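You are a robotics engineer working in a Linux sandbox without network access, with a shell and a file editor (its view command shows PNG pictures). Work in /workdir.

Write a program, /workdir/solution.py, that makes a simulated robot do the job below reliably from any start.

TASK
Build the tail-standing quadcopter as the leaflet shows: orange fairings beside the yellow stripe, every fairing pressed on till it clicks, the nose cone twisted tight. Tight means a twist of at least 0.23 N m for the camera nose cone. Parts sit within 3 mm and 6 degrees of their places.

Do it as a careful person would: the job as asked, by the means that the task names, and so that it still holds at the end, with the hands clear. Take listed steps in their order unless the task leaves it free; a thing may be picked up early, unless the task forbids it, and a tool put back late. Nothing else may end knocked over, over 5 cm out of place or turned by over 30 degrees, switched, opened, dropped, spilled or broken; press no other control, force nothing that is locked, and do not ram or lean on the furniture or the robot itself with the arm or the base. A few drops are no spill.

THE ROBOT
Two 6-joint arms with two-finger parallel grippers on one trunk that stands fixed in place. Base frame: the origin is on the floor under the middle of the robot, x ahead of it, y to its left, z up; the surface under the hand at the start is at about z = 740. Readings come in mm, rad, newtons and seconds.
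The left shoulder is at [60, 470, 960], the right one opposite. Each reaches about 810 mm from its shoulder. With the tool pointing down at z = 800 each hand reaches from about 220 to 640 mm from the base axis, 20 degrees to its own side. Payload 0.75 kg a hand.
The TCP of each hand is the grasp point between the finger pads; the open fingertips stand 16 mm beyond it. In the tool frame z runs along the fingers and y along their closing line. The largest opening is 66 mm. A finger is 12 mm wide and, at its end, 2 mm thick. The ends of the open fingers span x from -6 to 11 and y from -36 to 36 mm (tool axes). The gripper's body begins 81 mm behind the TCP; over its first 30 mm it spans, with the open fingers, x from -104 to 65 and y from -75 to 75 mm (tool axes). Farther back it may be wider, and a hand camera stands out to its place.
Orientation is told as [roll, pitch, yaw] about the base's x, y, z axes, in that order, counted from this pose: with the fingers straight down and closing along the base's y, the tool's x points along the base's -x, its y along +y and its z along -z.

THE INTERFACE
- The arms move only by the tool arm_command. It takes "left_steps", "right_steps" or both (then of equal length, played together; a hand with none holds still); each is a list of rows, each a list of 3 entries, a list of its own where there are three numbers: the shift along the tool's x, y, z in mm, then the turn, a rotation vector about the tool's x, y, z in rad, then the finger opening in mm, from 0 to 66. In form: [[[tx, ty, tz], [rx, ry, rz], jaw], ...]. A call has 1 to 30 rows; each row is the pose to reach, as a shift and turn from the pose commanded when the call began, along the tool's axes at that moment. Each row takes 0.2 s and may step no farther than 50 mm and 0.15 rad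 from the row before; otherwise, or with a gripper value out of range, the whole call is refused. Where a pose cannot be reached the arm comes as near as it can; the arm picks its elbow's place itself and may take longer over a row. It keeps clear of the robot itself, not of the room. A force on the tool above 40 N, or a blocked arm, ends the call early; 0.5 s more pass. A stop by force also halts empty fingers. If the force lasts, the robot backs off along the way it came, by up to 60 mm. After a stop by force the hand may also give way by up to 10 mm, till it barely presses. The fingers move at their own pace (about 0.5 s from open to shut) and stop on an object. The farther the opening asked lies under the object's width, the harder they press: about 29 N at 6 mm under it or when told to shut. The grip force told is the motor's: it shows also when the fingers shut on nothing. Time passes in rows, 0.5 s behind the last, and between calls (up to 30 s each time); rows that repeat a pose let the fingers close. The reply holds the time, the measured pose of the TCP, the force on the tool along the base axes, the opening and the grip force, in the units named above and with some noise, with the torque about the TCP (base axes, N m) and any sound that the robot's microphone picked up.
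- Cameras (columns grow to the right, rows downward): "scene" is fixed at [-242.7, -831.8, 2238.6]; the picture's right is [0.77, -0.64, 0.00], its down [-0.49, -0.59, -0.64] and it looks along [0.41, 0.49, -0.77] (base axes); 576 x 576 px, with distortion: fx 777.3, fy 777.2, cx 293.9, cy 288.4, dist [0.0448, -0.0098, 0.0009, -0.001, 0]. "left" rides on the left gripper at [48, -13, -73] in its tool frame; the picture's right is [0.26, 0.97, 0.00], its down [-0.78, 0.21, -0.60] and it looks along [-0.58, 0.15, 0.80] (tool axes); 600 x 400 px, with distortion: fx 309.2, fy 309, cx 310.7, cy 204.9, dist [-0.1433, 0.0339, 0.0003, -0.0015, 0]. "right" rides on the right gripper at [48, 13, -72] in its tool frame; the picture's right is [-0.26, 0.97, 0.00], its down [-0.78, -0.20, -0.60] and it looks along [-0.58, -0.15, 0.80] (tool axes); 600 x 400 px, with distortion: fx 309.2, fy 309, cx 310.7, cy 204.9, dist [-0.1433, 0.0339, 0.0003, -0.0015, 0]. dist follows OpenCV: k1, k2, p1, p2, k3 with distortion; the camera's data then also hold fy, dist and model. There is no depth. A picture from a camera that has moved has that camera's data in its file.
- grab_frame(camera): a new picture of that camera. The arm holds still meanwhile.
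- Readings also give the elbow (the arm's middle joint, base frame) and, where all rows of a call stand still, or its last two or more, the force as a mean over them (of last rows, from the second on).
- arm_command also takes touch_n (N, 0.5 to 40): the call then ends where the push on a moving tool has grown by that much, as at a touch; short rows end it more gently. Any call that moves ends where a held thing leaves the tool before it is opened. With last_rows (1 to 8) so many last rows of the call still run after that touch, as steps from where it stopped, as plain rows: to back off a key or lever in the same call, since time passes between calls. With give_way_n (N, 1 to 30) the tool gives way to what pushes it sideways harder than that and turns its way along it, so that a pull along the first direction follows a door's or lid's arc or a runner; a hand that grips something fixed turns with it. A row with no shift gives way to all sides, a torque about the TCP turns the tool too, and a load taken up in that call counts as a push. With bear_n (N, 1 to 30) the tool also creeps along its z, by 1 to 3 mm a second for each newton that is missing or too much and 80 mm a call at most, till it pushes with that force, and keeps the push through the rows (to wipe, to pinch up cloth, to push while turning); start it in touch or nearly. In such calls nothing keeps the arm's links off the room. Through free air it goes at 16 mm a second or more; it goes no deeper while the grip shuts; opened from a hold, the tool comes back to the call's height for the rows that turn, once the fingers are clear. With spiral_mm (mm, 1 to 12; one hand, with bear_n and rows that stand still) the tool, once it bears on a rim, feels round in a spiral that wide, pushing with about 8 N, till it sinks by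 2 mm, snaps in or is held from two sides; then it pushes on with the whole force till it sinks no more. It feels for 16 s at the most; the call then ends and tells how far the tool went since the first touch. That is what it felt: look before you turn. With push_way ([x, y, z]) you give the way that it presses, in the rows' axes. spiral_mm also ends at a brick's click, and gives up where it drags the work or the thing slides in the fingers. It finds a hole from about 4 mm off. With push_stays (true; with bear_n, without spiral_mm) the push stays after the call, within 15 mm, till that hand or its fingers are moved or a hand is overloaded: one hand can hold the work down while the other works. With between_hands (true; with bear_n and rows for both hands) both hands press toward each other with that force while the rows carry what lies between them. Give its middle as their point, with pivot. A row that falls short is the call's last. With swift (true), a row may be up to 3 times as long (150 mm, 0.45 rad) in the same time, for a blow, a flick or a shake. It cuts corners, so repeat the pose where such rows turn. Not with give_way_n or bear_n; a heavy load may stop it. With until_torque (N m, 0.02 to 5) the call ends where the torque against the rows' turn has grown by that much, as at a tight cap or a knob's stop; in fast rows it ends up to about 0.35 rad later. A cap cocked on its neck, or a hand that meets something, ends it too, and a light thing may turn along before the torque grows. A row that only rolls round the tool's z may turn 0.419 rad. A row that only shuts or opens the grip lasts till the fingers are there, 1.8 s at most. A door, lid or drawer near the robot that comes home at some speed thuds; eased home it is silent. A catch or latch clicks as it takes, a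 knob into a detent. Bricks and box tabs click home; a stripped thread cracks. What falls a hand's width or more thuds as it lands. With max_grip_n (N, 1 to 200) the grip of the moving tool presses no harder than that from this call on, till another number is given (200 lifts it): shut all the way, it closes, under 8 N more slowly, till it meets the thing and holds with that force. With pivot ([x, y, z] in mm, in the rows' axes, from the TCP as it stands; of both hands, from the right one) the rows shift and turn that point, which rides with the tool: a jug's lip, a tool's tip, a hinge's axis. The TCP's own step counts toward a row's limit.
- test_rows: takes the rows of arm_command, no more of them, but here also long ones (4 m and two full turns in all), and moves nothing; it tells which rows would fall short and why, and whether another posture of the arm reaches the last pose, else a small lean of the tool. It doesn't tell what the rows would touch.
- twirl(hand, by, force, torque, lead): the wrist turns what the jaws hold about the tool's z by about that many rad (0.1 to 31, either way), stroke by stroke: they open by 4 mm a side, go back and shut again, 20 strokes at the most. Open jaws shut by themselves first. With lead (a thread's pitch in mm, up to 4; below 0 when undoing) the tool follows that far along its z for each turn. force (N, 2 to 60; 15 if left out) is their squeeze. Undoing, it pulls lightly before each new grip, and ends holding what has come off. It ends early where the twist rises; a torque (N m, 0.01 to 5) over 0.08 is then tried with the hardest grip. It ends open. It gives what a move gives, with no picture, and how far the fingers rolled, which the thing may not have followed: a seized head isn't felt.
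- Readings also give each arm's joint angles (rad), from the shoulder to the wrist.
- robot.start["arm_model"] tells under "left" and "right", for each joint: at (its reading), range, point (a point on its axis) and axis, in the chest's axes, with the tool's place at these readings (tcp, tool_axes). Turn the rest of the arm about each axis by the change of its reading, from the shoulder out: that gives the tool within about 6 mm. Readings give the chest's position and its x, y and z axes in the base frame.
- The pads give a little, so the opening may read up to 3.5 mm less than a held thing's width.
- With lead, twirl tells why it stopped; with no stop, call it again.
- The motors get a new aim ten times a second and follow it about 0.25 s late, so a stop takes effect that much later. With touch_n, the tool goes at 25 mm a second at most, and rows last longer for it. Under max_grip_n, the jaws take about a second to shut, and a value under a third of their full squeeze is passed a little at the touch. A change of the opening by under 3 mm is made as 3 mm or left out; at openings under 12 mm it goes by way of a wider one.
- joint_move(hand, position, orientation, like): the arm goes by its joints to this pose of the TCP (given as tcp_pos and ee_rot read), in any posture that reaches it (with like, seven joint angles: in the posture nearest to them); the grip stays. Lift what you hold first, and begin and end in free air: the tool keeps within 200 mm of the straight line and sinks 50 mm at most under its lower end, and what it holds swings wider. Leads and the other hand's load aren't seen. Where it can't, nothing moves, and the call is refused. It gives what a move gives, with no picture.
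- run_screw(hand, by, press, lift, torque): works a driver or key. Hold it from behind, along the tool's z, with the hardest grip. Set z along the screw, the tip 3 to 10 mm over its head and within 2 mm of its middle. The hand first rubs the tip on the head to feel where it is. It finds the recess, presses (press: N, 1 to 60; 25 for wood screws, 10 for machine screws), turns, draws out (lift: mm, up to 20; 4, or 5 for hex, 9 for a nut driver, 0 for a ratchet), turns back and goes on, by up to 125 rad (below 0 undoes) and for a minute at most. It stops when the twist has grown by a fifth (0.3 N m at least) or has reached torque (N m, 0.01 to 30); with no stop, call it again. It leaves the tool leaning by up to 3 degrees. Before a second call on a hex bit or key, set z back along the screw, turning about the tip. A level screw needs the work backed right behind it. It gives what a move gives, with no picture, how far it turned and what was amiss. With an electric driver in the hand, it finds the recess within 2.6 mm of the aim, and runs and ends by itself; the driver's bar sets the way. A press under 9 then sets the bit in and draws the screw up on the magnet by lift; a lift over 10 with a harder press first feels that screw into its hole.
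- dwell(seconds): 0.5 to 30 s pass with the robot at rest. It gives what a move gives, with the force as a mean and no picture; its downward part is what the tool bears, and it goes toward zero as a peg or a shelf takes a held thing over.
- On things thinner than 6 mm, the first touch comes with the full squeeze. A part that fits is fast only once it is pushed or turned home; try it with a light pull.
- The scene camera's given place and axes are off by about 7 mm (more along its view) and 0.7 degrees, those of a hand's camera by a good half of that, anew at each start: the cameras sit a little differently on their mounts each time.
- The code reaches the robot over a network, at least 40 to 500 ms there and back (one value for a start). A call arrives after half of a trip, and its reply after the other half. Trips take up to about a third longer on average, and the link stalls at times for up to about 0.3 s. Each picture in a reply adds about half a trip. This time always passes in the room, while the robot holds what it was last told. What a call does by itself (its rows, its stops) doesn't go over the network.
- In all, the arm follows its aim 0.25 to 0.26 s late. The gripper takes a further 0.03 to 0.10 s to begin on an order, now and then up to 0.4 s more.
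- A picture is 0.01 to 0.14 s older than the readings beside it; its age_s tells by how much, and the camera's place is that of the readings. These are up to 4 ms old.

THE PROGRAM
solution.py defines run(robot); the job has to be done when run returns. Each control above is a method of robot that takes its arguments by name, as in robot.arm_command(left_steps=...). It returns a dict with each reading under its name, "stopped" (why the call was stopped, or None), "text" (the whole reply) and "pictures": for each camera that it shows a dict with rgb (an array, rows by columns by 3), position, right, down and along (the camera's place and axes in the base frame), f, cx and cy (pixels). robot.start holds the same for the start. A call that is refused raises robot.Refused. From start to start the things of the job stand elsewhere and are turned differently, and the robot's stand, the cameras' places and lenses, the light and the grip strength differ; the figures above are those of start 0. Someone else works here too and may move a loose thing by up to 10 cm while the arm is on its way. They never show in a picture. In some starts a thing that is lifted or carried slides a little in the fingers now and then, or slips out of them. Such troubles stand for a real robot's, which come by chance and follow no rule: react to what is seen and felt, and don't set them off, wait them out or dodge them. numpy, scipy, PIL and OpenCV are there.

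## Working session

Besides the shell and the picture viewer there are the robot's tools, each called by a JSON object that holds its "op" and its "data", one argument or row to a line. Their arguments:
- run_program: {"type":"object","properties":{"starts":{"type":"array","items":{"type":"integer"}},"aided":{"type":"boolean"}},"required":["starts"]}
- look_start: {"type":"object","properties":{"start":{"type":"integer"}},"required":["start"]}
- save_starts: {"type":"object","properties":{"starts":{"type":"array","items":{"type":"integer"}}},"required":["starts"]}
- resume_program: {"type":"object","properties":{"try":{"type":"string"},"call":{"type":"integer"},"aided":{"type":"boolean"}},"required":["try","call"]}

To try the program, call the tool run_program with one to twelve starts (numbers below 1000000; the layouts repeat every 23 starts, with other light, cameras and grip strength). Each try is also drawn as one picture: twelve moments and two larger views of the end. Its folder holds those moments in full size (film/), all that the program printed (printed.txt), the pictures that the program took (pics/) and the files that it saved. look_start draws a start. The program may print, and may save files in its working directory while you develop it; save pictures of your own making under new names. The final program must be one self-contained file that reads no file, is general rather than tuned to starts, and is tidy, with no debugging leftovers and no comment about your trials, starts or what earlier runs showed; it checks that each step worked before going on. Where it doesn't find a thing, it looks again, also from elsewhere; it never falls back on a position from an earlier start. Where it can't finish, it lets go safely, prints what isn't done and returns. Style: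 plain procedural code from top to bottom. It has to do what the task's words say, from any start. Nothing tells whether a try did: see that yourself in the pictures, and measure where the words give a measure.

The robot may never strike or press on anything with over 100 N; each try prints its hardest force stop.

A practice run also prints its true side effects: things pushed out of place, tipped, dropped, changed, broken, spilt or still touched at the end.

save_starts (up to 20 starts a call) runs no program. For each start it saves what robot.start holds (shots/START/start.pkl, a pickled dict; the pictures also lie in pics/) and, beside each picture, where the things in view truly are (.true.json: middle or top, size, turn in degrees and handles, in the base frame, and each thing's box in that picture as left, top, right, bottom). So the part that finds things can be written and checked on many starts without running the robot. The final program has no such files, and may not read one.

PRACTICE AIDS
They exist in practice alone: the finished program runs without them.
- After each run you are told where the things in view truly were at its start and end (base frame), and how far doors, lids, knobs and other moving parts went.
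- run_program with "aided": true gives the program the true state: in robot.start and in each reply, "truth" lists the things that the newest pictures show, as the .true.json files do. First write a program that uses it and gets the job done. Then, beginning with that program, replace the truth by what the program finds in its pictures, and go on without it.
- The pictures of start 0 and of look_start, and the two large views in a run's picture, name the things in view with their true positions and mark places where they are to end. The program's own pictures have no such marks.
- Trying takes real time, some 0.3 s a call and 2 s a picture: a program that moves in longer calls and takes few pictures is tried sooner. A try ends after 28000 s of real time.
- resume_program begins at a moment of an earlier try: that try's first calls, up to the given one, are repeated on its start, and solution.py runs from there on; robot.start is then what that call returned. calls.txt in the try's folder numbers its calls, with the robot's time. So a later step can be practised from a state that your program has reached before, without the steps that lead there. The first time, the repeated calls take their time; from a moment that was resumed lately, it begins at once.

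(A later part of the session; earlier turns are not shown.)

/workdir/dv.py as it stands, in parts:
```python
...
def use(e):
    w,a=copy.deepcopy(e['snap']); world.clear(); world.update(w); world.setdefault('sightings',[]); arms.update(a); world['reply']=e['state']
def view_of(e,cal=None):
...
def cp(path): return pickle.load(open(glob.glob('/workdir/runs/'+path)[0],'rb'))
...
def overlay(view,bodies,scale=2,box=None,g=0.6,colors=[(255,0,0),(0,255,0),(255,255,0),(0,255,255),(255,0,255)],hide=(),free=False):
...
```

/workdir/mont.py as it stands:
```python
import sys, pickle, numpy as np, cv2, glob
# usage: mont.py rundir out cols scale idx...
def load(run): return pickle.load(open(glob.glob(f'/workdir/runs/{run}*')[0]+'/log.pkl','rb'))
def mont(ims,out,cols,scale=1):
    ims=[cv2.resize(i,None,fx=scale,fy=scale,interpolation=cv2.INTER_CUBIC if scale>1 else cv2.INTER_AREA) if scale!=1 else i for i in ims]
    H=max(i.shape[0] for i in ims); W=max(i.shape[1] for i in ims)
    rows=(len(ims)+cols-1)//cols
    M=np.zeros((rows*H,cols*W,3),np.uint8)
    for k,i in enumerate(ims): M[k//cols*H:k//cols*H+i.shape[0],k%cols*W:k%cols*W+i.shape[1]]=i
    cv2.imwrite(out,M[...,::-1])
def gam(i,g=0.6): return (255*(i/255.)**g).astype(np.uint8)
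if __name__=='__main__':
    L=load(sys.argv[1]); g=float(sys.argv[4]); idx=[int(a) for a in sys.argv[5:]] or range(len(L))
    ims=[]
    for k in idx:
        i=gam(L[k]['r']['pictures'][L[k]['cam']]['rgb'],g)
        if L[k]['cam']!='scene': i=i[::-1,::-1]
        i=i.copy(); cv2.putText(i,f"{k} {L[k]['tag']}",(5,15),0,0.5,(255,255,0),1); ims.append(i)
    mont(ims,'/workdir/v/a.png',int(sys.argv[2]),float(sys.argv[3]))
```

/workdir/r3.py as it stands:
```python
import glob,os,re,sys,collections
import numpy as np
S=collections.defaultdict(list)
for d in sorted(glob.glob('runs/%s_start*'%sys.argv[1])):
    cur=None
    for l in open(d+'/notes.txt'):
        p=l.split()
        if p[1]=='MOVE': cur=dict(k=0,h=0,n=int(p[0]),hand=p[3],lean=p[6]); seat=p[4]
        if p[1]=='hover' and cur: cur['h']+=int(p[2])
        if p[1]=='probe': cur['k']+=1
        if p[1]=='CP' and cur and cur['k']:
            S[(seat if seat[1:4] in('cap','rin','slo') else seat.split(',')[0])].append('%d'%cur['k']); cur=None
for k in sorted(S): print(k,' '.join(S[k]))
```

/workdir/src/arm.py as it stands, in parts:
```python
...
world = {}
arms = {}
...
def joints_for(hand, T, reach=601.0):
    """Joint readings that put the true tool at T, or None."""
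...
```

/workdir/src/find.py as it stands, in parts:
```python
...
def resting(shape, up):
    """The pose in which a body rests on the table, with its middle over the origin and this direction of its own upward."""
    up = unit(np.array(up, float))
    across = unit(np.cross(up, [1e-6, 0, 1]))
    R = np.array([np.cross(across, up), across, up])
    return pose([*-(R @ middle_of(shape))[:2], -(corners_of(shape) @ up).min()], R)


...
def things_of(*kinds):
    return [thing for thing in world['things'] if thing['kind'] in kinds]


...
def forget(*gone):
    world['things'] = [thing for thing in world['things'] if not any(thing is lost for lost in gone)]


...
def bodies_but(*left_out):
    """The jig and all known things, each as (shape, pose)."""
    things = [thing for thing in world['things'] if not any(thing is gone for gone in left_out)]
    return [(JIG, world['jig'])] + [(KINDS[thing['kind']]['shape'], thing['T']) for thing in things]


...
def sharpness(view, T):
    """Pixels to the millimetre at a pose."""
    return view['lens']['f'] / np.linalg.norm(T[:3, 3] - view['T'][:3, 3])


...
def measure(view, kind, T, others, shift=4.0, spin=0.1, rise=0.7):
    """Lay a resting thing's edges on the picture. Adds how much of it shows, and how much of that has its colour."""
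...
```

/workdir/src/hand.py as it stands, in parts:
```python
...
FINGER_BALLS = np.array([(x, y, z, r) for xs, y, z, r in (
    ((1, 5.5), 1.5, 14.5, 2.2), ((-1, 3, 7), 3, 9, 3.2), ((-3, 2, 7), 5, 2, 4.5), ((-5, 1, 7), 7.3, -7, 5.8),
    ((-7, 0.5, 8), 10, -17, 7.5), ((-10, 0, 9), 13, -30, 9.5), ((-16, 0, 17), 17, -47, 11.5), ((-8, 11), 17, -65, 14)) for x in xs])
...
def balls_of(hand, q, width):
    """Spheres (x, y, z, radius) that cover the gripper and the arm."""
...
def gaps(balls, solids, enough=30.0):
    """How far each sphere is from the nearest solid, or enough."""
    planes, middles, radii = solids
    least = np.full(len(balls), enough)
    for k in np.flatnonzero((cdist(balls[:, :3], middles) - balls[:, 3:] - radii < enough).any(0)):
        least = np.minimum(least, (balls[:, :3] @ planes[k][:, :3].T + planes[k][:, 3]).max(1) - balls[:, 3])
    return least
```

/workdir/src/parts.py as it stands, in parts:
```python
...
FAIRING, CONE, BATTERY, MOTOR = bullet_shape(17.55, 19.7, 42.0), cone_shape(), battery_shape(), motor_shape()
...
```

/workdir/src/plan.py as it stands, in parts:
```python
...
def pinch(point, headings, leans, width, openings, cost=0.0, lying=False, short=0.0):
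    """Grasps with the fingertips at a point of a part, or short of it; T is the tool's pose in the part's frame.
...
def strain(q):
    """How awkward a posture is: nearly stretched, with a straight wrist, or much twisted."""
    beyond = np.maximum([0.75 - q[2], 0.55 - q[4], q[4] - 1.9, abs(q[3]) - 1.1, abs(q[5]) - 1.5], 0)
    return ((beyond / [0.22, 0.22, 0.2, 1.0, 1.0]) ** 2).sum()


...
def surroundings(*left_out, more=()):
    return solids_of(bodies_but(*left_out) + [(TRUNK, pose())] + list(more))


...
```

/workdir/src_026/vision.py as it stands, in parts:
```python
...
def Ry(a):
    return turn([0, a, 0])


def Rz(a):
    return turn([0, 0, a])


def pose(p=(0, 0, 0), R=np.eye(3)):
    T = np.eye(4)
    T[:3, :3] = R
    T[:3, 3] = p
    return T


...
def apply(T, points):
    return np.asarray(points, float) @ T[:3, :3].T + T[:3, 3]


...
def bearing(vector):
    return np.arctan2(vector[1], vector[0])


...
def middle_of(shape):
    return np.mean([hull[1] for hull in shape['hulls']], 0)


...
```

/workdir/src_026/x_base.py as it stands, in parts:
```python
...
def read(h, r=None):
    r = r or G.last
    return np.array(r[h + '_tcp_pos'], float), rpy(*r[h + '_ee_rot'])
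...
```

```bash
cd /workdir && awk '$1>=532 && $1<=690' runs/034_start85/notes.txt | grep -v -e recheck -e travel | cut -c1-120; awk '$1>=89 && $1<=103' runs/034_start84/notes.txt | grep -v -e recheck -e travel | cut -c1-120; cat jl.py ov.py
```

```text
532 CP 1 open 1041.00
532 MOVE cone right (nose,0) 4.99 62.00 [752.0 -177.5 738.2]
534 lens True 24.21
536 lens True 23.91
538 hover 1 [0.9 -0.3 -0.6]
539 gripped cone right 53.60 27.40
542 held cone [-0.8 0.3 -15.0 0.00 0.00 0.00] 0.70 100.01
542 fuselage [0.3 0.03 0.11] 0.00 0.00
550 hover 7 [-0.8 0.07 1.8]
552 held cone [-42.1 11.7 32.3 0.24 0.8 0.00] 0.19 23.56
552 fuselage [0.23 0.04 0.10] 0.00 0.00
552 probe (nose,0) 0 [2.4 0.4 10.6] [-1.9 -1.6 10.5]
562 hover 8 [0.9 0.3 1.5]
564 held cone [-38.4 10.5 17.0 0.25 0.9 0.00] 0.15 21.73
564 fuselage [-0.01 0.20 0.08] 0.10 1.00
564 probe (nose,0) 0 [2.1 -1.9 10.8] [1.4 -1.0 8.5]
574 hover 8 [-1.0 -1.5 2.1]
576 held cone [-41.0 11.3 21.4 0.25 0.9 0.00] 0.16 19.77
576 fuselage [-0.01 0.3 0.13] 0.58 7.01
576 probe (nose,0) 0 [1.2 -0.6 11.1] [-6.4 -4.5 10.4]
586 hover 8 [-0.16 1.0 2.3]
588 held cone [-42.1 11.7 24.2 0.24 0.9 0.01] 0.18 22.11
588 fuselage [-0.12 0.3 0.11] 0.53 6.32
588 probe (nose,0) 0 [2.8 -0.8 10.8] [-3.8 -3.5 10.1]
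598 hover 8 [-1.4 1.2 1.7]
600 held cone [-42.1 10.9 27.1 0.24 0.9 -0.01] 0.21 24.10
600 fuselage [0.12 -0.08 0.03] 0.49 8.39
600 probe (nose,0) 0 [3.2 0.18 10.9] [-0.8 -1.5 9.5]
607 hover 5 [-0.24 0.08 2.0]
609 held cone [-43.5 12.2 28.5 0.25 0.9 0.01] 0.22 24.01
609 fuselage [-0.15 0.5 0.14] 0.69 6.87
609 probe (nose,0) 0 [1.6 -0.7 10.8] [1.0 -0.10 8.3]
617 hover 6 [0.16 0.01 1.7]
619 held cone [-7.5 2.2 9.5 0.10 0.4 0.00] 0.14 26.23
619 fuselage [-0.14 0.14 0.02] 0.57 5.69
619 probe (nose,0) 0 [2.3 -1.5 10.7] [-2.4 -2.0 9.2]
625 hover 4 [-0.3 0.24 1.9]
627 held cone [-7.6 2.0 9.5 0.10 0.4 0.00] 0.14 26.69
627 fuselage [-0.02 0.4 0.16] 0.63 8.15
627 probe (nose,0) 0 [1.8 -0.8 10.8] [-1.9 -1.5 8.2]
633 hover 4 [0.20 -0.3 1.9]
635 held cone [-43.7 12.4 29.6 0.25 0.9 0.01] 0.22 23.90
635 fuselage [-0.17 0.14 0.02] 0.32 3.24
635 probe (nose,0) 0 [1.1 -1.3 10.7] [-6.6 -4.0 7.3]
645 hover 8 [-3.2 0.09 1.9]
646 held cone [2.4 -0.7 -0.05 -0.01 -0.03 -0.00] 0.08 11.31
646 fuselage [-0.04 0.3 0.11] 0.35 6.23
646 probe (nose,0) 0 [0.06 3.2 10.9] [-2.6 -3.1 7.1]
648 set aside (table,570,-180,120,z1.0) 1.82
650 held cone [-42.2 11.6 41.4 0.24 0.9 0.01] 0.19 22.20
657 gone cone [571.5 -181.5 740.1] 0.79
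657 seated cone (nose,0) [-0.18 -0.18 0.4 -0.10] 0.19 0.01 0.68
658 CP 1 open 1300.40
660 seated cone (nose,0) [-0.6 -0.3 -0.5 0.13] 0.28 0.14 0.73
666 seated cone (nose,0) [-0.3 0.07 1.1 0.00] 0.12 0.01 0.73
668 seated cone (nose,0) [-0.19 0.9 -0.8 0.00] 0.31 0.01 0.56
670 seated cone (nose,0) [-0.5 -0.4 0.01 -0.05] 0.26 0.06 0.75
673 seated cone (nose,0) [-0.3 0.23 -1.0 0.02] 0.31 0.02 0.77
686 found right cone [581.9 -232.7 768.6] [-0.6 0.8 0.00] 0.98 0.49
687 CP 1 open 1371.30
687 MOVE cone right (table,295,-120,-60,z1.0) 0.76 50.00 [581.9 -232.7 768.6]
689 gone cone [581.9 -232.7 768.6] 0.79
689 not sighted cone
89 MOVE orange right (table,570,-300,0,z1.0) 12.22 62.00 [642.0 -50.9 741.1]
91 replan orange [0.11 0.9 -0.5 -0.00 0.00 -0.00] inf
92 MOVE orange right (table,570,-300,0,z1.0) 12.41 56.00 [642.1 -50.0 740.6]
98 hover 1 [0.3 0.6 -0.3]
99 gripped orange right 0.00 24.10
103 gone orange [642.3 -50.2 740.7] 0.82
103 found right orange [679.6 0.5 741.3] [0.00 -0.00 1.0] 1.40 0.88
103 MOVE wing right (slot,0) 1.96 45.00 [398.4 126.9 740.6]
# jl.py RUN hand a b : readings of calls a..b (tool pose with the calibration of the nearest picture)
from dv import *
run,hand,a,b=sys.argv[1],sys.argv[2],int(sys.argv[3]),int(sys.argv[4])
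L=load(run); e=min(L,key=lambda e:abs(e['n']-a)); use(e)
if 'after' in e: w_,a_=copy.deepcopy(e['after']); world.update(w_); arms.update(a_)
held=arms[hand]['held']
for c in calls(run):
    if a<=c['n']<=b and 'left_tcp_pos' in c['r']:
        r=c['r']; take_readings(r); T=tool_pose(hand)
        p=apply(T@held['grip'],FEET[held['kind']]) if held else apply(T,TIP)
        print(c['n'],c['name'][:3],'%.1f'%r['clock'],fmt(p),'F',fmt(r[hand+'_wrist_force']),'M',fmt(r[hand+'_moment']),'w',r[hand+'_gripper_width'],r[hand+'_grasp_force'],'q',fmt(arms[hand]['q']),(r['stopped'] or '')[:40])
# ov.py RUN cols scale w h call... : pictures taken at these calls with the model laid over (state after the next note)
from dv import *
L=load(sys.argv[1]); cols,scale,w,h=int(sys.argv[2]),float(sys.argv[3]),int(sys.argv[4]),int(sys.argv[5])
ims=[]
for a in sys.argv[6:]:
    raw=a.endswith('r'); n=int(a.rstrip('r'))
    k=min(range(len(L)),key=lambda i:abs(L[i]['n']-n)); e=L[k]; v=view_of(e)
    if 'after' in e:
        w_,a_=copy.deepcopy(e['after']); world.update(w_)
    c=e['cam']
    B=[(FUSELAGE,world['fuselage'])] if 'fuselage' in world else []
    if 'after' not in e:
        for hnd in HANDS:
            if arms[hnd]['held']: arms[hnd]['held']['T']=tool_pose(hnd)@arms[hnd]['held']['grip']
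    B+=bodies_but()[1:]
    box=None if w==0 or c=='scene' else (apply(tool_pose(c),[0,0,25]),w,h)
    im=overlay(v,[] if raw else B,scale,box).copy(); cv2.putText(im,f"{e['n']} {c}",(5,15),0,0.5,(255,255,0),1); ims.append(im)
mont(ims,'v/a.png',cols)
```

```bash
cd /workdir && python3 jl.py 034_start85 right 538 552 | cut -c1-130; python3 ov.py 034_start85 3 0.8 0 0 536 542 552 650 657 689
```

```text
538 arm 1051.5 [752.1 -178.2 772.6] F [-8.7 -5.3 8.0] M [0.07 -0.01 0.05] w 66.0 0.1 q [0.5 1.2 0.8 -1.3 0.3 1.5] 
539 arm 1053.2 [752.3 -176.6 772.9] F [-4.8 -2.2 5.3] M [0.01 0.00 0.09] w 53.6 27.4 q [0.5 1.2 0.8 -1.3 0.3 1.5] 
540 arm 1055.4 [752.5 -178.2 787.9] F [7.4 4.3 -10.1] M [0.06 0.05 0.08] w 49.6 26.2 q [0.5 1.2 0.8 -1.3 0.3 1.4] 
541 arm 1061.0 [513.8 -42.5 942.7] F [0.8 0.9 4.3] M [-0.10 0.08 0.07] w 49.6 27.0 q [0.6 0.5 1.4 1.1 0.6 -1.5] 
543 arm 1063.4 [529.1 -4.6 942.4] F [-9.3 -6.6 3.9] M [-0.13 0.09 -0.13] w 49.5 26.5 q [0.6 0.6 1.3 1.4 0.6 -1.7] 
544 arm 1066.0 [527.3 -1.4 938.2] F [2.8 1.5 7.8] M [-0.09 0.13 0.01] w 49.5 26.1 q [0.6 0.7 1.3 1.4 0.6 -1.7] 
545 arm 1068.7 [525.3 -3.0 935.1] F [-3.1 -4.4 8.4] M [-0.04 0.17 0.05] w 49.5 26.4 q [0.6 0.6 1.4 1.4 0.6 -1.7] 
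546 arm 1071.3 [524.8 -2.9 934.3] F [-0.10 -1.7 7.3] M [-0.09 0.16 0.06] w 49.5 26.2 q [0.6 0.6 1.4 1.4 0.6 -1.7] 
547 arm 1073.9 [524.3 -1.2 932.2] F [-3.0 -3.8 6.5] M [-0.07 -0.04 -0.07] w 49.6 27.0 q [0.6 0.7 1.4 1.4 0.6 -1.7] 
548 arm 1076.5 [526.9 -4.7 931.0] F [-0.7 -1.5 6.4] M [0.03 0.17 -0.04] w 49.6 26.9 q [0.6 0.7 1.4 1.4 0.6 -1.7] 
549 arm 1079.1 [525.8 -2.0 930.4] F [2.3 0.4 6.8] M [-0.07 0.08 0.04] w 49.8 26.8 q [0.6 0.7 1.3 1.4 0.6 -1.7] 
550 arm 1081.7 [524.1 -2.4 929.4] F [-1.7 -1.9 7.1] M [-0.11 0.03 0.08] w 49.8 27.2 q [0.6 0.7 1.4 1.4 0.6 -1.7] 
551 arm 1083.6 [524.5 -0.8 929.2] F [-1.9 -1.6 10.5] M [-0.03 0.09 0.05] w 49.6 27.1 q [0.6 0.7 1.4 1.4 0.6 -1.7] 
```

View /workdir/v/a.png

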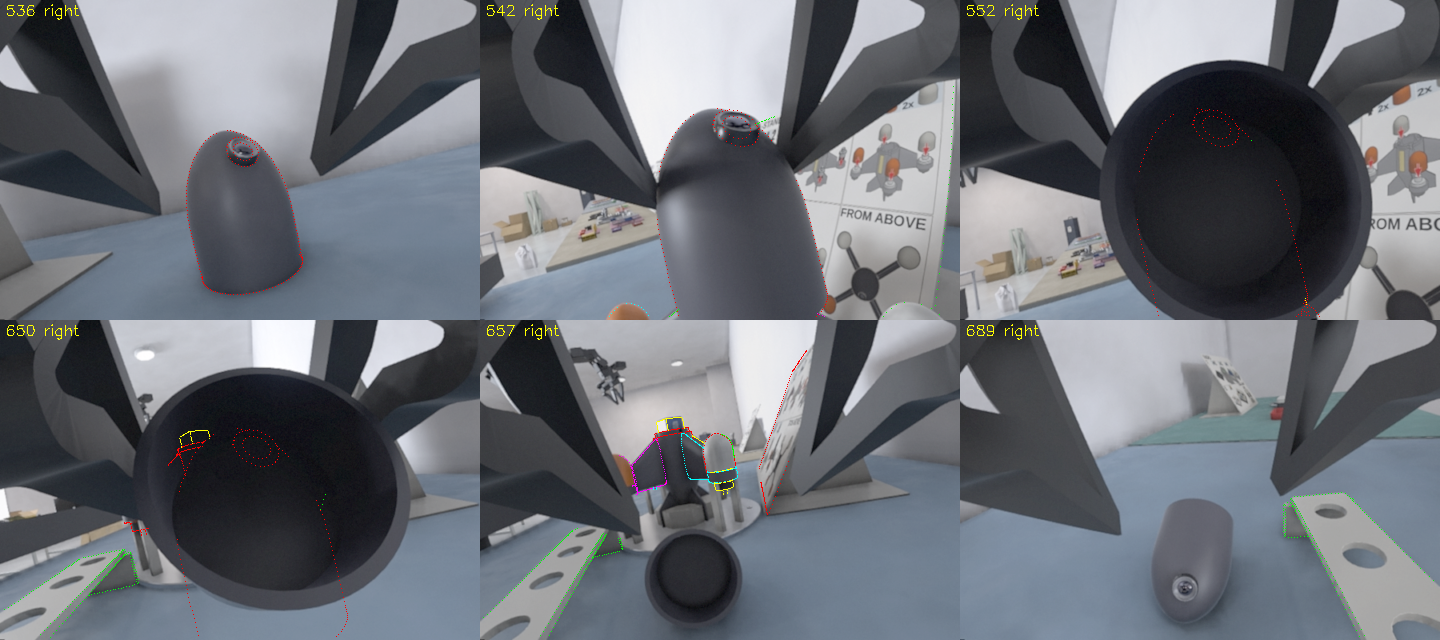

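```bash
cd /workdir && grep -E "MOVE|LOST|gone|not |replan|no station|set aside|NO BEARER|!!|found|reconsid|held up|fitted|CP" runs/034_start86/notes.txt | awk '$1>190' | cut -c1-120; grep -A8 "MOVE cone" runs/034_start81/notes.txt | grep -v -e recheck -e travel | cut -c1-100 | head -20
```

```text
196 CP 11 open 471.50
196 MOVE wing right (slot,2) 0.03 10.00 [295.3 59.8 740.1]
222 fitted (slot,2) True True [0.02 -0.18 -0.12 0.00 -0.00 -0.00]
223 CP 10 open 535.40
223 MOVE motor right (ring,0) 2.68 33.00 [385.3 -221.3 777.8]
247 fitted (ring,0) True True [-1.1 1.0 0.19 0.00 -0.00 -3.0]
248 CP 9 open 588.60
248 MOVE motor right (ring,3) 0.13 24.00 [399.5 -273.5 777.8]
291 fitted (ring,3) True True [2.1 2.5 1.1 0.00 0.00 -0.00]
292 CP 8 open 679.00
292 MOVE motor right (ring,1) 0.03 12.00 [414.2 -328.0 778.0]
311 fitted (ring,1) True True [0.6 -0.10 -1.0 0.00 0.00 1.2]
312 CP 7 open 722.30
312 MOVE motor right (ring,2) 0.03 12.00 [427.7 -379.0 779.1]
314 not sighted motor
316 CP 7 open 731.00
316 MOVE motor right (ring,2) 0.63 24.00 [427.7 -379.0 779.1]
336 fitted (ring,2) True True [-0.8 1.2 0.4 -0.00 0.00 0.7]
337 CP 6 open 775.80
337 MOVE white left (cap,0) 4.04 56.00 [294.5 -63.5 739.9]
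359 !!  heard: snap
364 fitted (cap,0) True True [1.5 -0.9 0.5 -0.00 -0.00 -3.1]
365 CP 5 open 839.50
365 MOVE white right (cap,3) 0.07 12.00 [637.3 -371.3 740.7]
382 NO BEARER
382 set aside (table,515,-300,0,z1.0) 0.82
392 CP 6 open 898.80
392 MOVE motor right (ring,3) 0.12 24.00 [461.1 -33.3 816.3]
413 not placeable
414 set aside (stand,0) 1.96
428 fitted (stand,0) True True [-0.8 -0.19 -0.01 -0.00 0.00 1.2]
429 CP 6 open 985.20
429 MOVE motor right (ring,3) 0.13 24.00 [462.6 -33.2 817.1]
432 not sighted motor
434 CP 6 open 999.10
434 MOVE motor right (ring,3) 0.62 24.00 [460.5 -158.7 817.8]
455 not placeable
456 set aside (stand,1) 2.22
469 fitted (stand,1) True True [-0.9 -0.12 -0.3 -0.00 0.00 0.9]
470 CP 7 open 1083.80
470 MOVE motor right (ring,3) 0.75 33.00 [462.6 -33.2 817.1]
473 not sighted motor
475 CP 7 open 1099.00
475 MOVE motor right (ring,3) 0.75 12.00 [382.8 -222.4 777.9]
497 not placeable
498 set aside (stand,0) 2.14
516 fitted (stand,0) True True [-1.6 0.5 -0.17 -0.00 0.00 1.8]
517 CP 7 open 1202.60
517 MOVE motor right (ring,3) 1.38 40.00 [462.6 -33.2 817.1]
520 not sighted motor
522 CP 7 open 1218.00
522 MOVE motor right (ring,3) 1.39 33.00 [382.0 -221.7 777.8]
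643 set aside (stand,0) 1.49
676 fitted (stand,0) True True [-0.4 0.14 0.7 -0.00 0.00 2.1]
677 CP 7 open 1610.30
677 MOVE motor right (ring,3) 1.44 33.00 [397.2 -274.3 777.7]
679 replan motor [0.6 0.19 -0.18 0.00 0.00 -0.9] inf
681 CP 7 open 1618.80
681 MOVE motor right (ring,3) 2.04 46.00 [462.6 -33.2 817.1]
683 not sighted motor
685 CP 7 open 1630.20
685 MOVE motor right (ring,3) 2.29 40.00 [383.3 -221.4 777.9]
561 MOVE cone right (table,350,120,60,z1.0) 11.61 51.00 [754.7 -170.6 739.5]
563 lens True -12.48
565 lens True -11.26
568 hover 2 [0.08 -1.1 -0.6]
569 gripped cone right 47.80 33.10
--
574 MOVE cone right (table,570,-180,60,z1.0) 11.30 56.00 [754.4 -171.2 739.4]
576 lens True -10.74
578 lens True -10.37
581 hover 2 [-0.6 -0.8 0.6]
582 gripped cone right 51.70 32.80
--
594 MOVE cone right (nose,0) 0.73 33.00 [567.9 -181.3 739.8]
596 lens True 46.18
598 lens False 47.08
601 hover 2 [0.3 -0.7 0.8]
602 gripped cone right 54.60 32.80
--
628 MOVE cone right (nose,0) 0.73 33.00 [531.1 7.0 874.6]
630 seated cone (nose,0) [-0.22 1.1 2.3 0.13] 0.79 0.83 0.80
```

```bash
cd /workdir && awk '($1>=248 && $1<=291)||($1>=365 && $1<=400)' runs/034_start86/notes.txt | grep -v -e recheck -e travel | cut -c1-120; python3 ov.py 034_start86 3 2 240 170 286 289 291 372 378 382
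```

```text
248 CP 9 open 588.60
248 MOVE motor right (ring,3) 0.13 24.00 [399.5 -273.5 777.8]
250 seated motor (stand,1) [0.06 -0.06 -0.3 -0.00] 0.52 1.00 0.34
252 seated motor (stand,1) [-0.6 2.2 0.06 -0.00] 0.47 1.00 0.34
254 hover 1 [-0.3 -0.6 -1.0]
255 gripped motor right 12.60 24.90
258 held motor [0.3 -0.3 0.14 -0.00 0.01 0.00] 0.52 82.20
258 seated wing (slot,3) [0.8 -0.15 -0.6 -0.01] 0.67 0.78 0.48
264 hover 5 [0.03 0.13 -0.4]
266 held motor [0.01 -0.08 -0.15 -0.01 -0.01 -0.00] 0.44 66.74
266 seated wing (slot,3) [0.6 0.02 0.22 -0.06] 0.78 0.89 0.38
266 probe (ring,3) 0 [0.9 6.0 24.2] [0.4 0.3 7.5]
273 hover 5 [-0.3 0.05 -0.3]
275 held motor [0.04 0.20 0.08 0.01 0.00 0.00] 0.50 64.64
275 seated wing (slot,3) [1.2 0.6 0.10 -0.07] 0.70 0.98 0.41
275 probe (ring,3) 0 [0.7 0.9 22.4] [-1.2 -0.3 7.8]
279 hover 2 [-0.06 0.16 0.02]
281 held motor [0.04 -0.13 0.17 0.00 0.00 0.00] 0.50 54.75
281 seated wing (slot,3) [0.8 0.21 -0.08 -0.07] 0.72 1.00 0.45
281 probe (ring,3) 0 [-0.10 -0.25 16.3] [1.6 0.8 3.5]
281 ring off -4.33
283 held motor [0.14 -0.00 0.07 0.00 -0.01 -0.00] 0.60 52.42
283 ring off -4.83
285 held motor [0.02 -0.02 0.09 -0.00 0.00 0.00] 0.57 50.00
285 ring off -1.96
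287 held motor [0.05 -0.02 0.03 0.00 -0.00 -0.00] 0.56 47.96
287 ring off -0.89
287 release (ring,3) [3.0 1.5 12.4]
291 seated motor (ring,3) [2.1 2.5 1.1 -0.00] 0.47 1.00 0.29
291 fitted (ring,3) True True [2.1 2.5 1.1 0.00 0.00 -0.00]
365 CP 5 open 839.50
365 MOVE white right (cap,3) 0.07 12.00 [637.3 -371.3 740.7]
372 hover 1 [0.4 0.8 0.4]
373 gripped white right 34.20 25.00
376 held white [-0.3 -0.3 0.8 0.00 0.01 -0.00] 0.94 54.62
382 NO BEARER
382 set aside (table,515,-300,0,z1.0) 0.82
384 held white [-0.05 -0.04 0.08 0.01 0.00 0.00] 0.95 53.99
392 CP 6 open 898.80
392 MOVE motor right (ring,3) 0.12 24.00 [461.1 -33.3 816.3]
394 seated motor (ring,1) [0.9 0.07 -0.05 1.2] 0.53 1.00 0.34
396 seated motor (ring,1) [0.7 -0.12 1.1 1.2] 0.53 0.99 0.34
398 hover 1 [-0.7 0.6 -0.8]
399 gripped motor right 12.60 24.70
```

View /workdir/v/a.png

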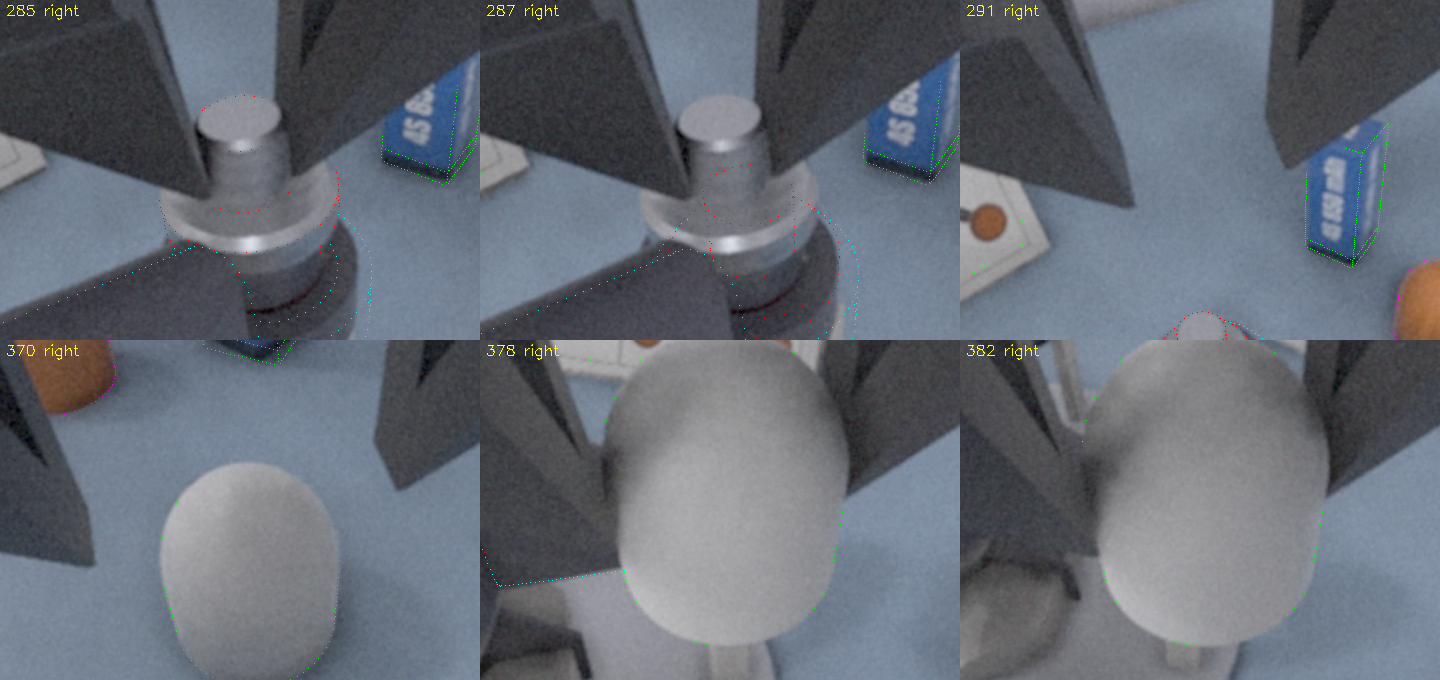

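```bash
cd /workdir && cat > q1.py <<'EOF'
from dv import *
n,(w,a)=cp('034_start84/cp_89.pkl'); world.update(w); arms.update(a); world['slack']=0
t=min(things_of('orange'),key=lambda t:np.linalg.norm(t['T'][:2,3]-[640,-50]))
print(t['T'][:3,3]-world['jig'][:3,3], [ (u['kind'],(u['T'][:2,3]-t['T'][:2,3]).round()) for u in world['things'] if np.linalg.norm(u['T'][:2,3]-t['T'][:2,3])<170])
S=surroundings(t); res=[]
nf=2*len(FINGER_BALLS)
for z,short,lean,h in itertools.product((10,14,18,22,25),(0,3),range(30,76,4),range(0,100,4)):
    g=pinch((0,0,z),[np.radians(h)],[lean],33.6,(48,41),short=short)[0]
    T=pose(t['T'][:3,3])@g['T']; q=joints_for('right',T,604)
    if q is None: continue
    b=balls_of('right',q,39); G=np.minimum(gaps(b,S),b[:,2]-b[:,3]-world['jig'][2,3])
    res.append((G[:nf].min(),G[nf:].min(),z,short,lean,h,strain(q),q[1],q[2],q[4]))
res.sort(key=lambda r:-min(r[0],r[1]/2.5))
for s in (0,3):
    for r in [r for r in res if r[3]==s][:6]: print(np.round(r,2))
EOF
python3 q1.py
```

```text
Traceback (most recent call last):
  File "/workdir/q1.py", line 2, in <module>
    n,(w,a)=cp('034_start84/cp_89.pkl'); world.update(w); arms.update(a); world['slack']=0
            ~~^^^^^^^^^^^^^^^^^^^^^^^^^
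  File "/workdir/dv.py", line 18, in cp
    def cp(path): return pickle.load(open(glob.glob('/workdir/runs/'+path)[0],'rb'))
                                          ~~~~~~~~~~~~~~~~~~~~~~~~~~~~~~~~^^^
IndexError: list index out of range
```

```bash
cd /workdir && python3 - <<'EOF'
s=open('q1.py').read()
s=s.replace("n,(w,a)=cp('034_start84/cp_89.pkl'); world.update(w); arms.update(a)","L=load('034_start84'); e=min(L,key=lambda e:abs(e['n']-96)); use(e); world.update(e['after'][0])")
open('q1.py','w').write(s)
EOF
python3 q1.py; python3 ov.py 034_start84 3 0.8 0 0 94 96 103
```

```text
[112.82 -52.71  -0.11] [('orange', array([0., 0.]))]
[-2.02 -4.68 22.    0.   54.   28.    2.69  1.09  1.03  0.19]
[-2.02 -4.68 18.    0.   54.   28.    2.73  1.1   1.03  0.19]
[-2.02 -4.68 14.    0.   54.   28.    2.76  1.11  1.02  0.18]
[-2.02 -4.68 25.    0.   54.   28.    2.66  1.09  1.03  0.19]
[-1.73 -5.18 14.    0.   42.   28.    0.03  1.17  0.77  0.51]
[-1.64 -5.18 18.    0.   42.   28.    0.03  1.17  0.77  0.51]
[-1.7  -4.83 25.    3.   38.   28.    0.16  1.19  0.66  0.67]
[-1.7  -4.83 14.    3.   38.   28.    0.19  1.21  0.65  0.65]
[-1.7  -4.83 22.    3.   38.   28.    0.17  1.19  0.66  0.66]
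[-1.7  -4.83 18.    3.   38.   28.    0.18  1.2   0.66  0.66]
[-2.18 -5.41 22.    3.   50.   28.    1.67  1.09  0.99  0.27]
[-2.18 -5.41 18.    3.   50.   28.    1.72  1.1   0.98  0.26]
```

View /workdir/v/a.png

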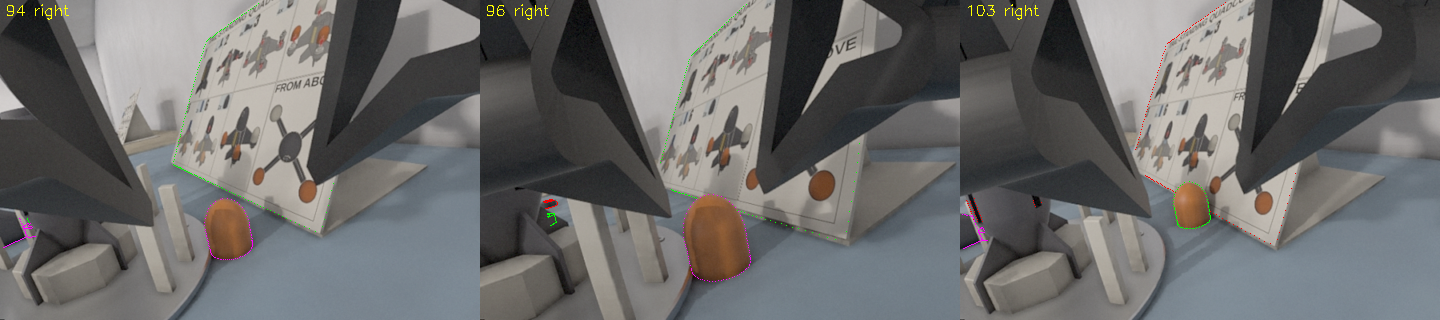

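```bash
cd /workdir && cat >> q1.py <<'EOF'
print()
for h in range(0,100,8):
    for z,s in ((14,0),(22,0),(22,3)):
        rr=[r for r in res if r[5]==h and r[2]==z and r[3]==s]
        if rr: r=max(rr,key=lambda r:min(r[0],r[1]/2.5)); print(h,z,s,'fing %.1f palm %.1f lean %d strain %.1f'%(r[0],r[1],r[4],r[6]),[x[4] for x in rr][::len(rr)-1 or 1],end=' | ')
    print()
print(things_of('leaflet')[0]['T'][:3,3],np.degrees(bearing(things_of('leaflet')[0]['T'][:3,0])),np.degrees(bearing(world['jig'][:3,0])))
EOF
python3 q1.py | tail -15
```

```text
8 14 0 fing 1.2 palm -20.2 lean 54 strain 0.0 [54, 62] | 8 22 0 fing -1.1 palm -23.8 lean 50 strain 0.0 [50, 54] | 8 22 3 fing 1.0 palm -24.2 lean 66 strain 0.6 [66, 70] | 
16 14 0 fing 2.9 palm -19.3 lean 46 strain 0.0 [46, 58] | 16 22 0 fing 2.0 palm -16.2 lean 42 strain 0.2 [42, 62] | 16 22 3 fing 3.0 palm -17.5 lean 42 strain 0.1 [42, 54] | 
24 14 0 fing -0.7 palm -9.4 lean 62 strain 2.8 [62, 74] | 24 22 0 fing -0.5 palm -8.6 lean 66 strain 3.0 [66, 74] | 24 22 3 fing -1.3 palm -8.0 lean 66 strain 3.1 [66, 74] | 
32 14 0 fing -3.8 palm 0.3 lean 50 strain 2.2 [50, 62] | 32 22 0 fing -3.7 palm -0.0 lean 38 strain 0.2 [38, 62] | 32 22 3 fing -3.5 palm -0.1 lean 38 strain 0.1 [38, 66] | 
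40 14 0 fing -7.3 palm 3.7 lean 50 strain 2.2 [50, 62] | 40 22 0 fing -7.3 palm 7.2 lean 38 strain 0.2 [38, 62] | 40 22 3 fing -7.5 palm 9.8 lean 42 strain 0.1 [42, 62] | 
48 14 0 fing -10.6 palm -6.0 lean 66 strain 3.0 [66, 58] | 48 22 0 fing -10.6 palm 6.8 lean 46 strain 0.3 [46, 50] | 48 22 3 fing -9.8 palm 10.4 lean 58 strain 2.2 [58, 38] | 
56 14 0 fing -10.6 palm 5.9 lean 54 strain 0.4 [54, 74] | 56 22 0 fing -9.8 palm 6.2 lean 54 strain 0.3 [54, 74] | 56 22 3 fing -9.3 palm 12.2 lean 50 strain 0.1 [50, 42] | 
64 14 0 fing -8.7 palm 8.9 lean 58 strain 0.0 [58, 62] | 64 22 0 fing -8.7 palm 13.2 lean 58 strain 0.0 [58, 62] | 64 22 3 fing -7.6 palm -4.4 lean 70 strain 0.9 [70, 50] | 




[705.17 121.22 738.32] -0.2904777519550932 0.1544005430679937
```

```bash
cd /workdir && for d in runs/025_* runs/026_* runs/034_*; do echo -n "${d#runs/}: "; grep -E "LOST|left the tool|slip|thud" $d/notes.txt | cut -c1-70 | tr '\n' ';' | cut -c1-330; echo; done; for s in 70 71 72 81 90; do echo == $s; grep -E "LOST|gone|not |replan|no station|set aside|NO BEARER|reconsid|held up|False" runs/034_start$s/notes.txt | awk '$1>52' | cut -c1-90 | tr '\n' ';'; echo; done; python3 r3.py 034
```

```text
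025_start11: 
025_start13: 485 !! stopped in row 4 (right hand): the held thing left the tool; th;485 LOST battery [639.1 -161.9 906.7];

025_start2: 
025_start5: 319 !! stopped in row 3 (right hand): the held thing left the tool; th;

025_start6: 
025_start7: 500 LOST motor [596.0 -69.5 872.6];

025_start8: 394 LOST white [299.5 -189.5 822.6];

025_start9: 
026_start46: 
026_start47: 495 LOST motor [596.5 -87.1 866.6];

026_start49: 
026_start50: 
026_start56: 
026_start58: 
026_start60: 
026_start62: 
026_start63: 162 !! stopped in row 4 (left hand): the held thing left the tool; the;305 !!  heard: thud;

026_start64: 
034_start70: 
034_start71: 
034_start72: 
034_start81: 
034_start84: 
034_start85: 
034_start86: 
034_start90: 
== 70
279 fitted (ring,3) True False [2.1 1.1 13.1 -0.00 -0.00 -0.00];345 not sighted motor;508 NO BEARER;508 set aside (table,515,-180,0,z1.0) 0.63;572 held up [0.5 0.4 42.6] 4.57;
== 71
144 gone wing [509.2 122.2 739.6] 0.92;146 gone wing [509.2 198.6 740.3] 2.02;146 not sighted wing;483 replan orange [2.0 1.5 -1.0 -0.00 -0.00 0.00] inf;489 replan orange [-0.6 -0.9 0.7 0.00 0.00 0.00] inf;
== 72

== 81
73 replan wing [1.1 0.5 0.4 -0.00 -0.00 -0.00] inf;342 gone white [581.5 -230.0 740.5] 1.82;342 not sighted white;472 NO BEARER;472 set aside (table,350,-60,0,z1.0) 0.65;554 held up [-0.08 0.6 31.9] 7.49;598 lens False 47.08;627 lens False 97.05;627 fitted (nose,0) True False [-0.5 0.3 2.9 -0.00 0.00 0.11];
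== 90
400 not placeable;440 NO BEARER;440 set aside (table,350,-60,0,z1.0) 0.64;496 reconsidered battery [2.5 3.5 -2.4 -0.00 0.00 0.17];496 replan battery [3.0 2.9 -1.9 -0.00 0.00 0.3] inf;502 replan battery [4.7 2.5 -0.19 0.00 -0.00 -0.10] inf;506 replan battery [2.4 1.2 -0.4 -0.00 0.00 -0.02] inf;510 replan battery [1.1 0.5 1.4 0.00 0.00 -0.00] inf;523 no station;523 set aside (table,570,-180,0,z1.0) 1.37;561 gone cone [668.4 -247.9 739.4] 1.17;561 not sighted cone;
(bay 1 1 1 1 2 1
(cap,0) 2 1 1 1 1 1 1 1
(cap,1) 1 1 1 1 1 1 1
(cap,2) 1 1 1 1 1 1
(cap,3) 1 1 1 1 1 1 1
(nose 1 1 1 2 1 10 1
(ring,0) 1 2 2 1 1 1 1 1
(ring,1) 1 2 2 1 1 2 1 1
(ring,2) 1 1 1 1 1 1 1 1
(ring,3) 1 1 1 1 1 1 1 3 2 2 2 13 1
(slot,0) 1 1 1 1 1 1 1 1
(slot,1) 1 1 1 1 1 1 1 1
(slot,2) 1 1 1 1 1 1 1 1
(slot,3) 1 1 1 1 1 1 1 2
```

```bash
cd /workdir && cat > q2.py <<'EOF'
from dv import *
L=load('034_start85'); ims=[]
T0=pose((582.3,-232.1,768.6),Rz(np.arctan2(0.8,-0.6))@Ry(np.pi/2)@Rz(np.pi))
for n in (657,686,689,722):
    e=min(L,key=lambda e:abs(e['n']-n)); v=view_of(e); forget(*things_of('cone')); o=bodies_but()
    best=None
    for tilt in np.arange(0,0.5,0.05):
      for yaw in (-0.2,0,0.2):
        rest=resting(CONE,(np.cos(tilt),0,-np.sin(tilt)))
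        m=apply(T0,middle_of(CONE)); R=rest[:3,:3]
        T=pose((m[0],m[1],world['jig'][2,3]),Rz(np.arctan2(0.8,-0.6)-bearing(R[:,2])+yaw))@rest
        f=measure(v,'cone',T,o,5,0.1)
        if best is None or f['count']>best[0]['count']: best=f,tilt
    f=best[0]; print(e['n'],best[1],f['share'],f['count'],f['colour'],f['T'][:3,3],f['T'][:3,2],apply(f['T'],[0,0,38]))
    s=sharpness(v,f['T']); ims.append(cv2.resize(overlay(v,[(CONE,f['T'])],2,(apply(f['T'],[0,0,38]),min(120*s,399),min(120*s,399)),0.45),(350,350)))
mont(ims,'v/a.png',4)
EOF
python3 q2.py
```

```text
657 0.35000000000000003 0.7067955497978952 110.26010576847165 1.0 [ 566.58 -228.55  778.59] [-0.37  0.86 -0.34] [ 552.62 -195.7   765.55]
686 0.30000000000000004 0.6342258702225507 134.45588448718075 0.8424539 [ 568.2  -232.96  777.7 ] [-0.2   0.93 -0.3 ] [ 560.66 -197.47  766.42]
689 0.30000000000000004 0.8058776083075132 129.74629493750962 0.8980042 [ 568.3  -232.53  777.59] [-0.19  0.94 -0.3 ] [ 561.19 -196.94  766.35]
722 0.30000000000000004 0.7665031020975155 124.94000564189503 0.94715685 [ 568.25 -232.94  777.4 ] [-0.19  0.94 -0.3 ] [ 561.09 -197.35  766.16]
```

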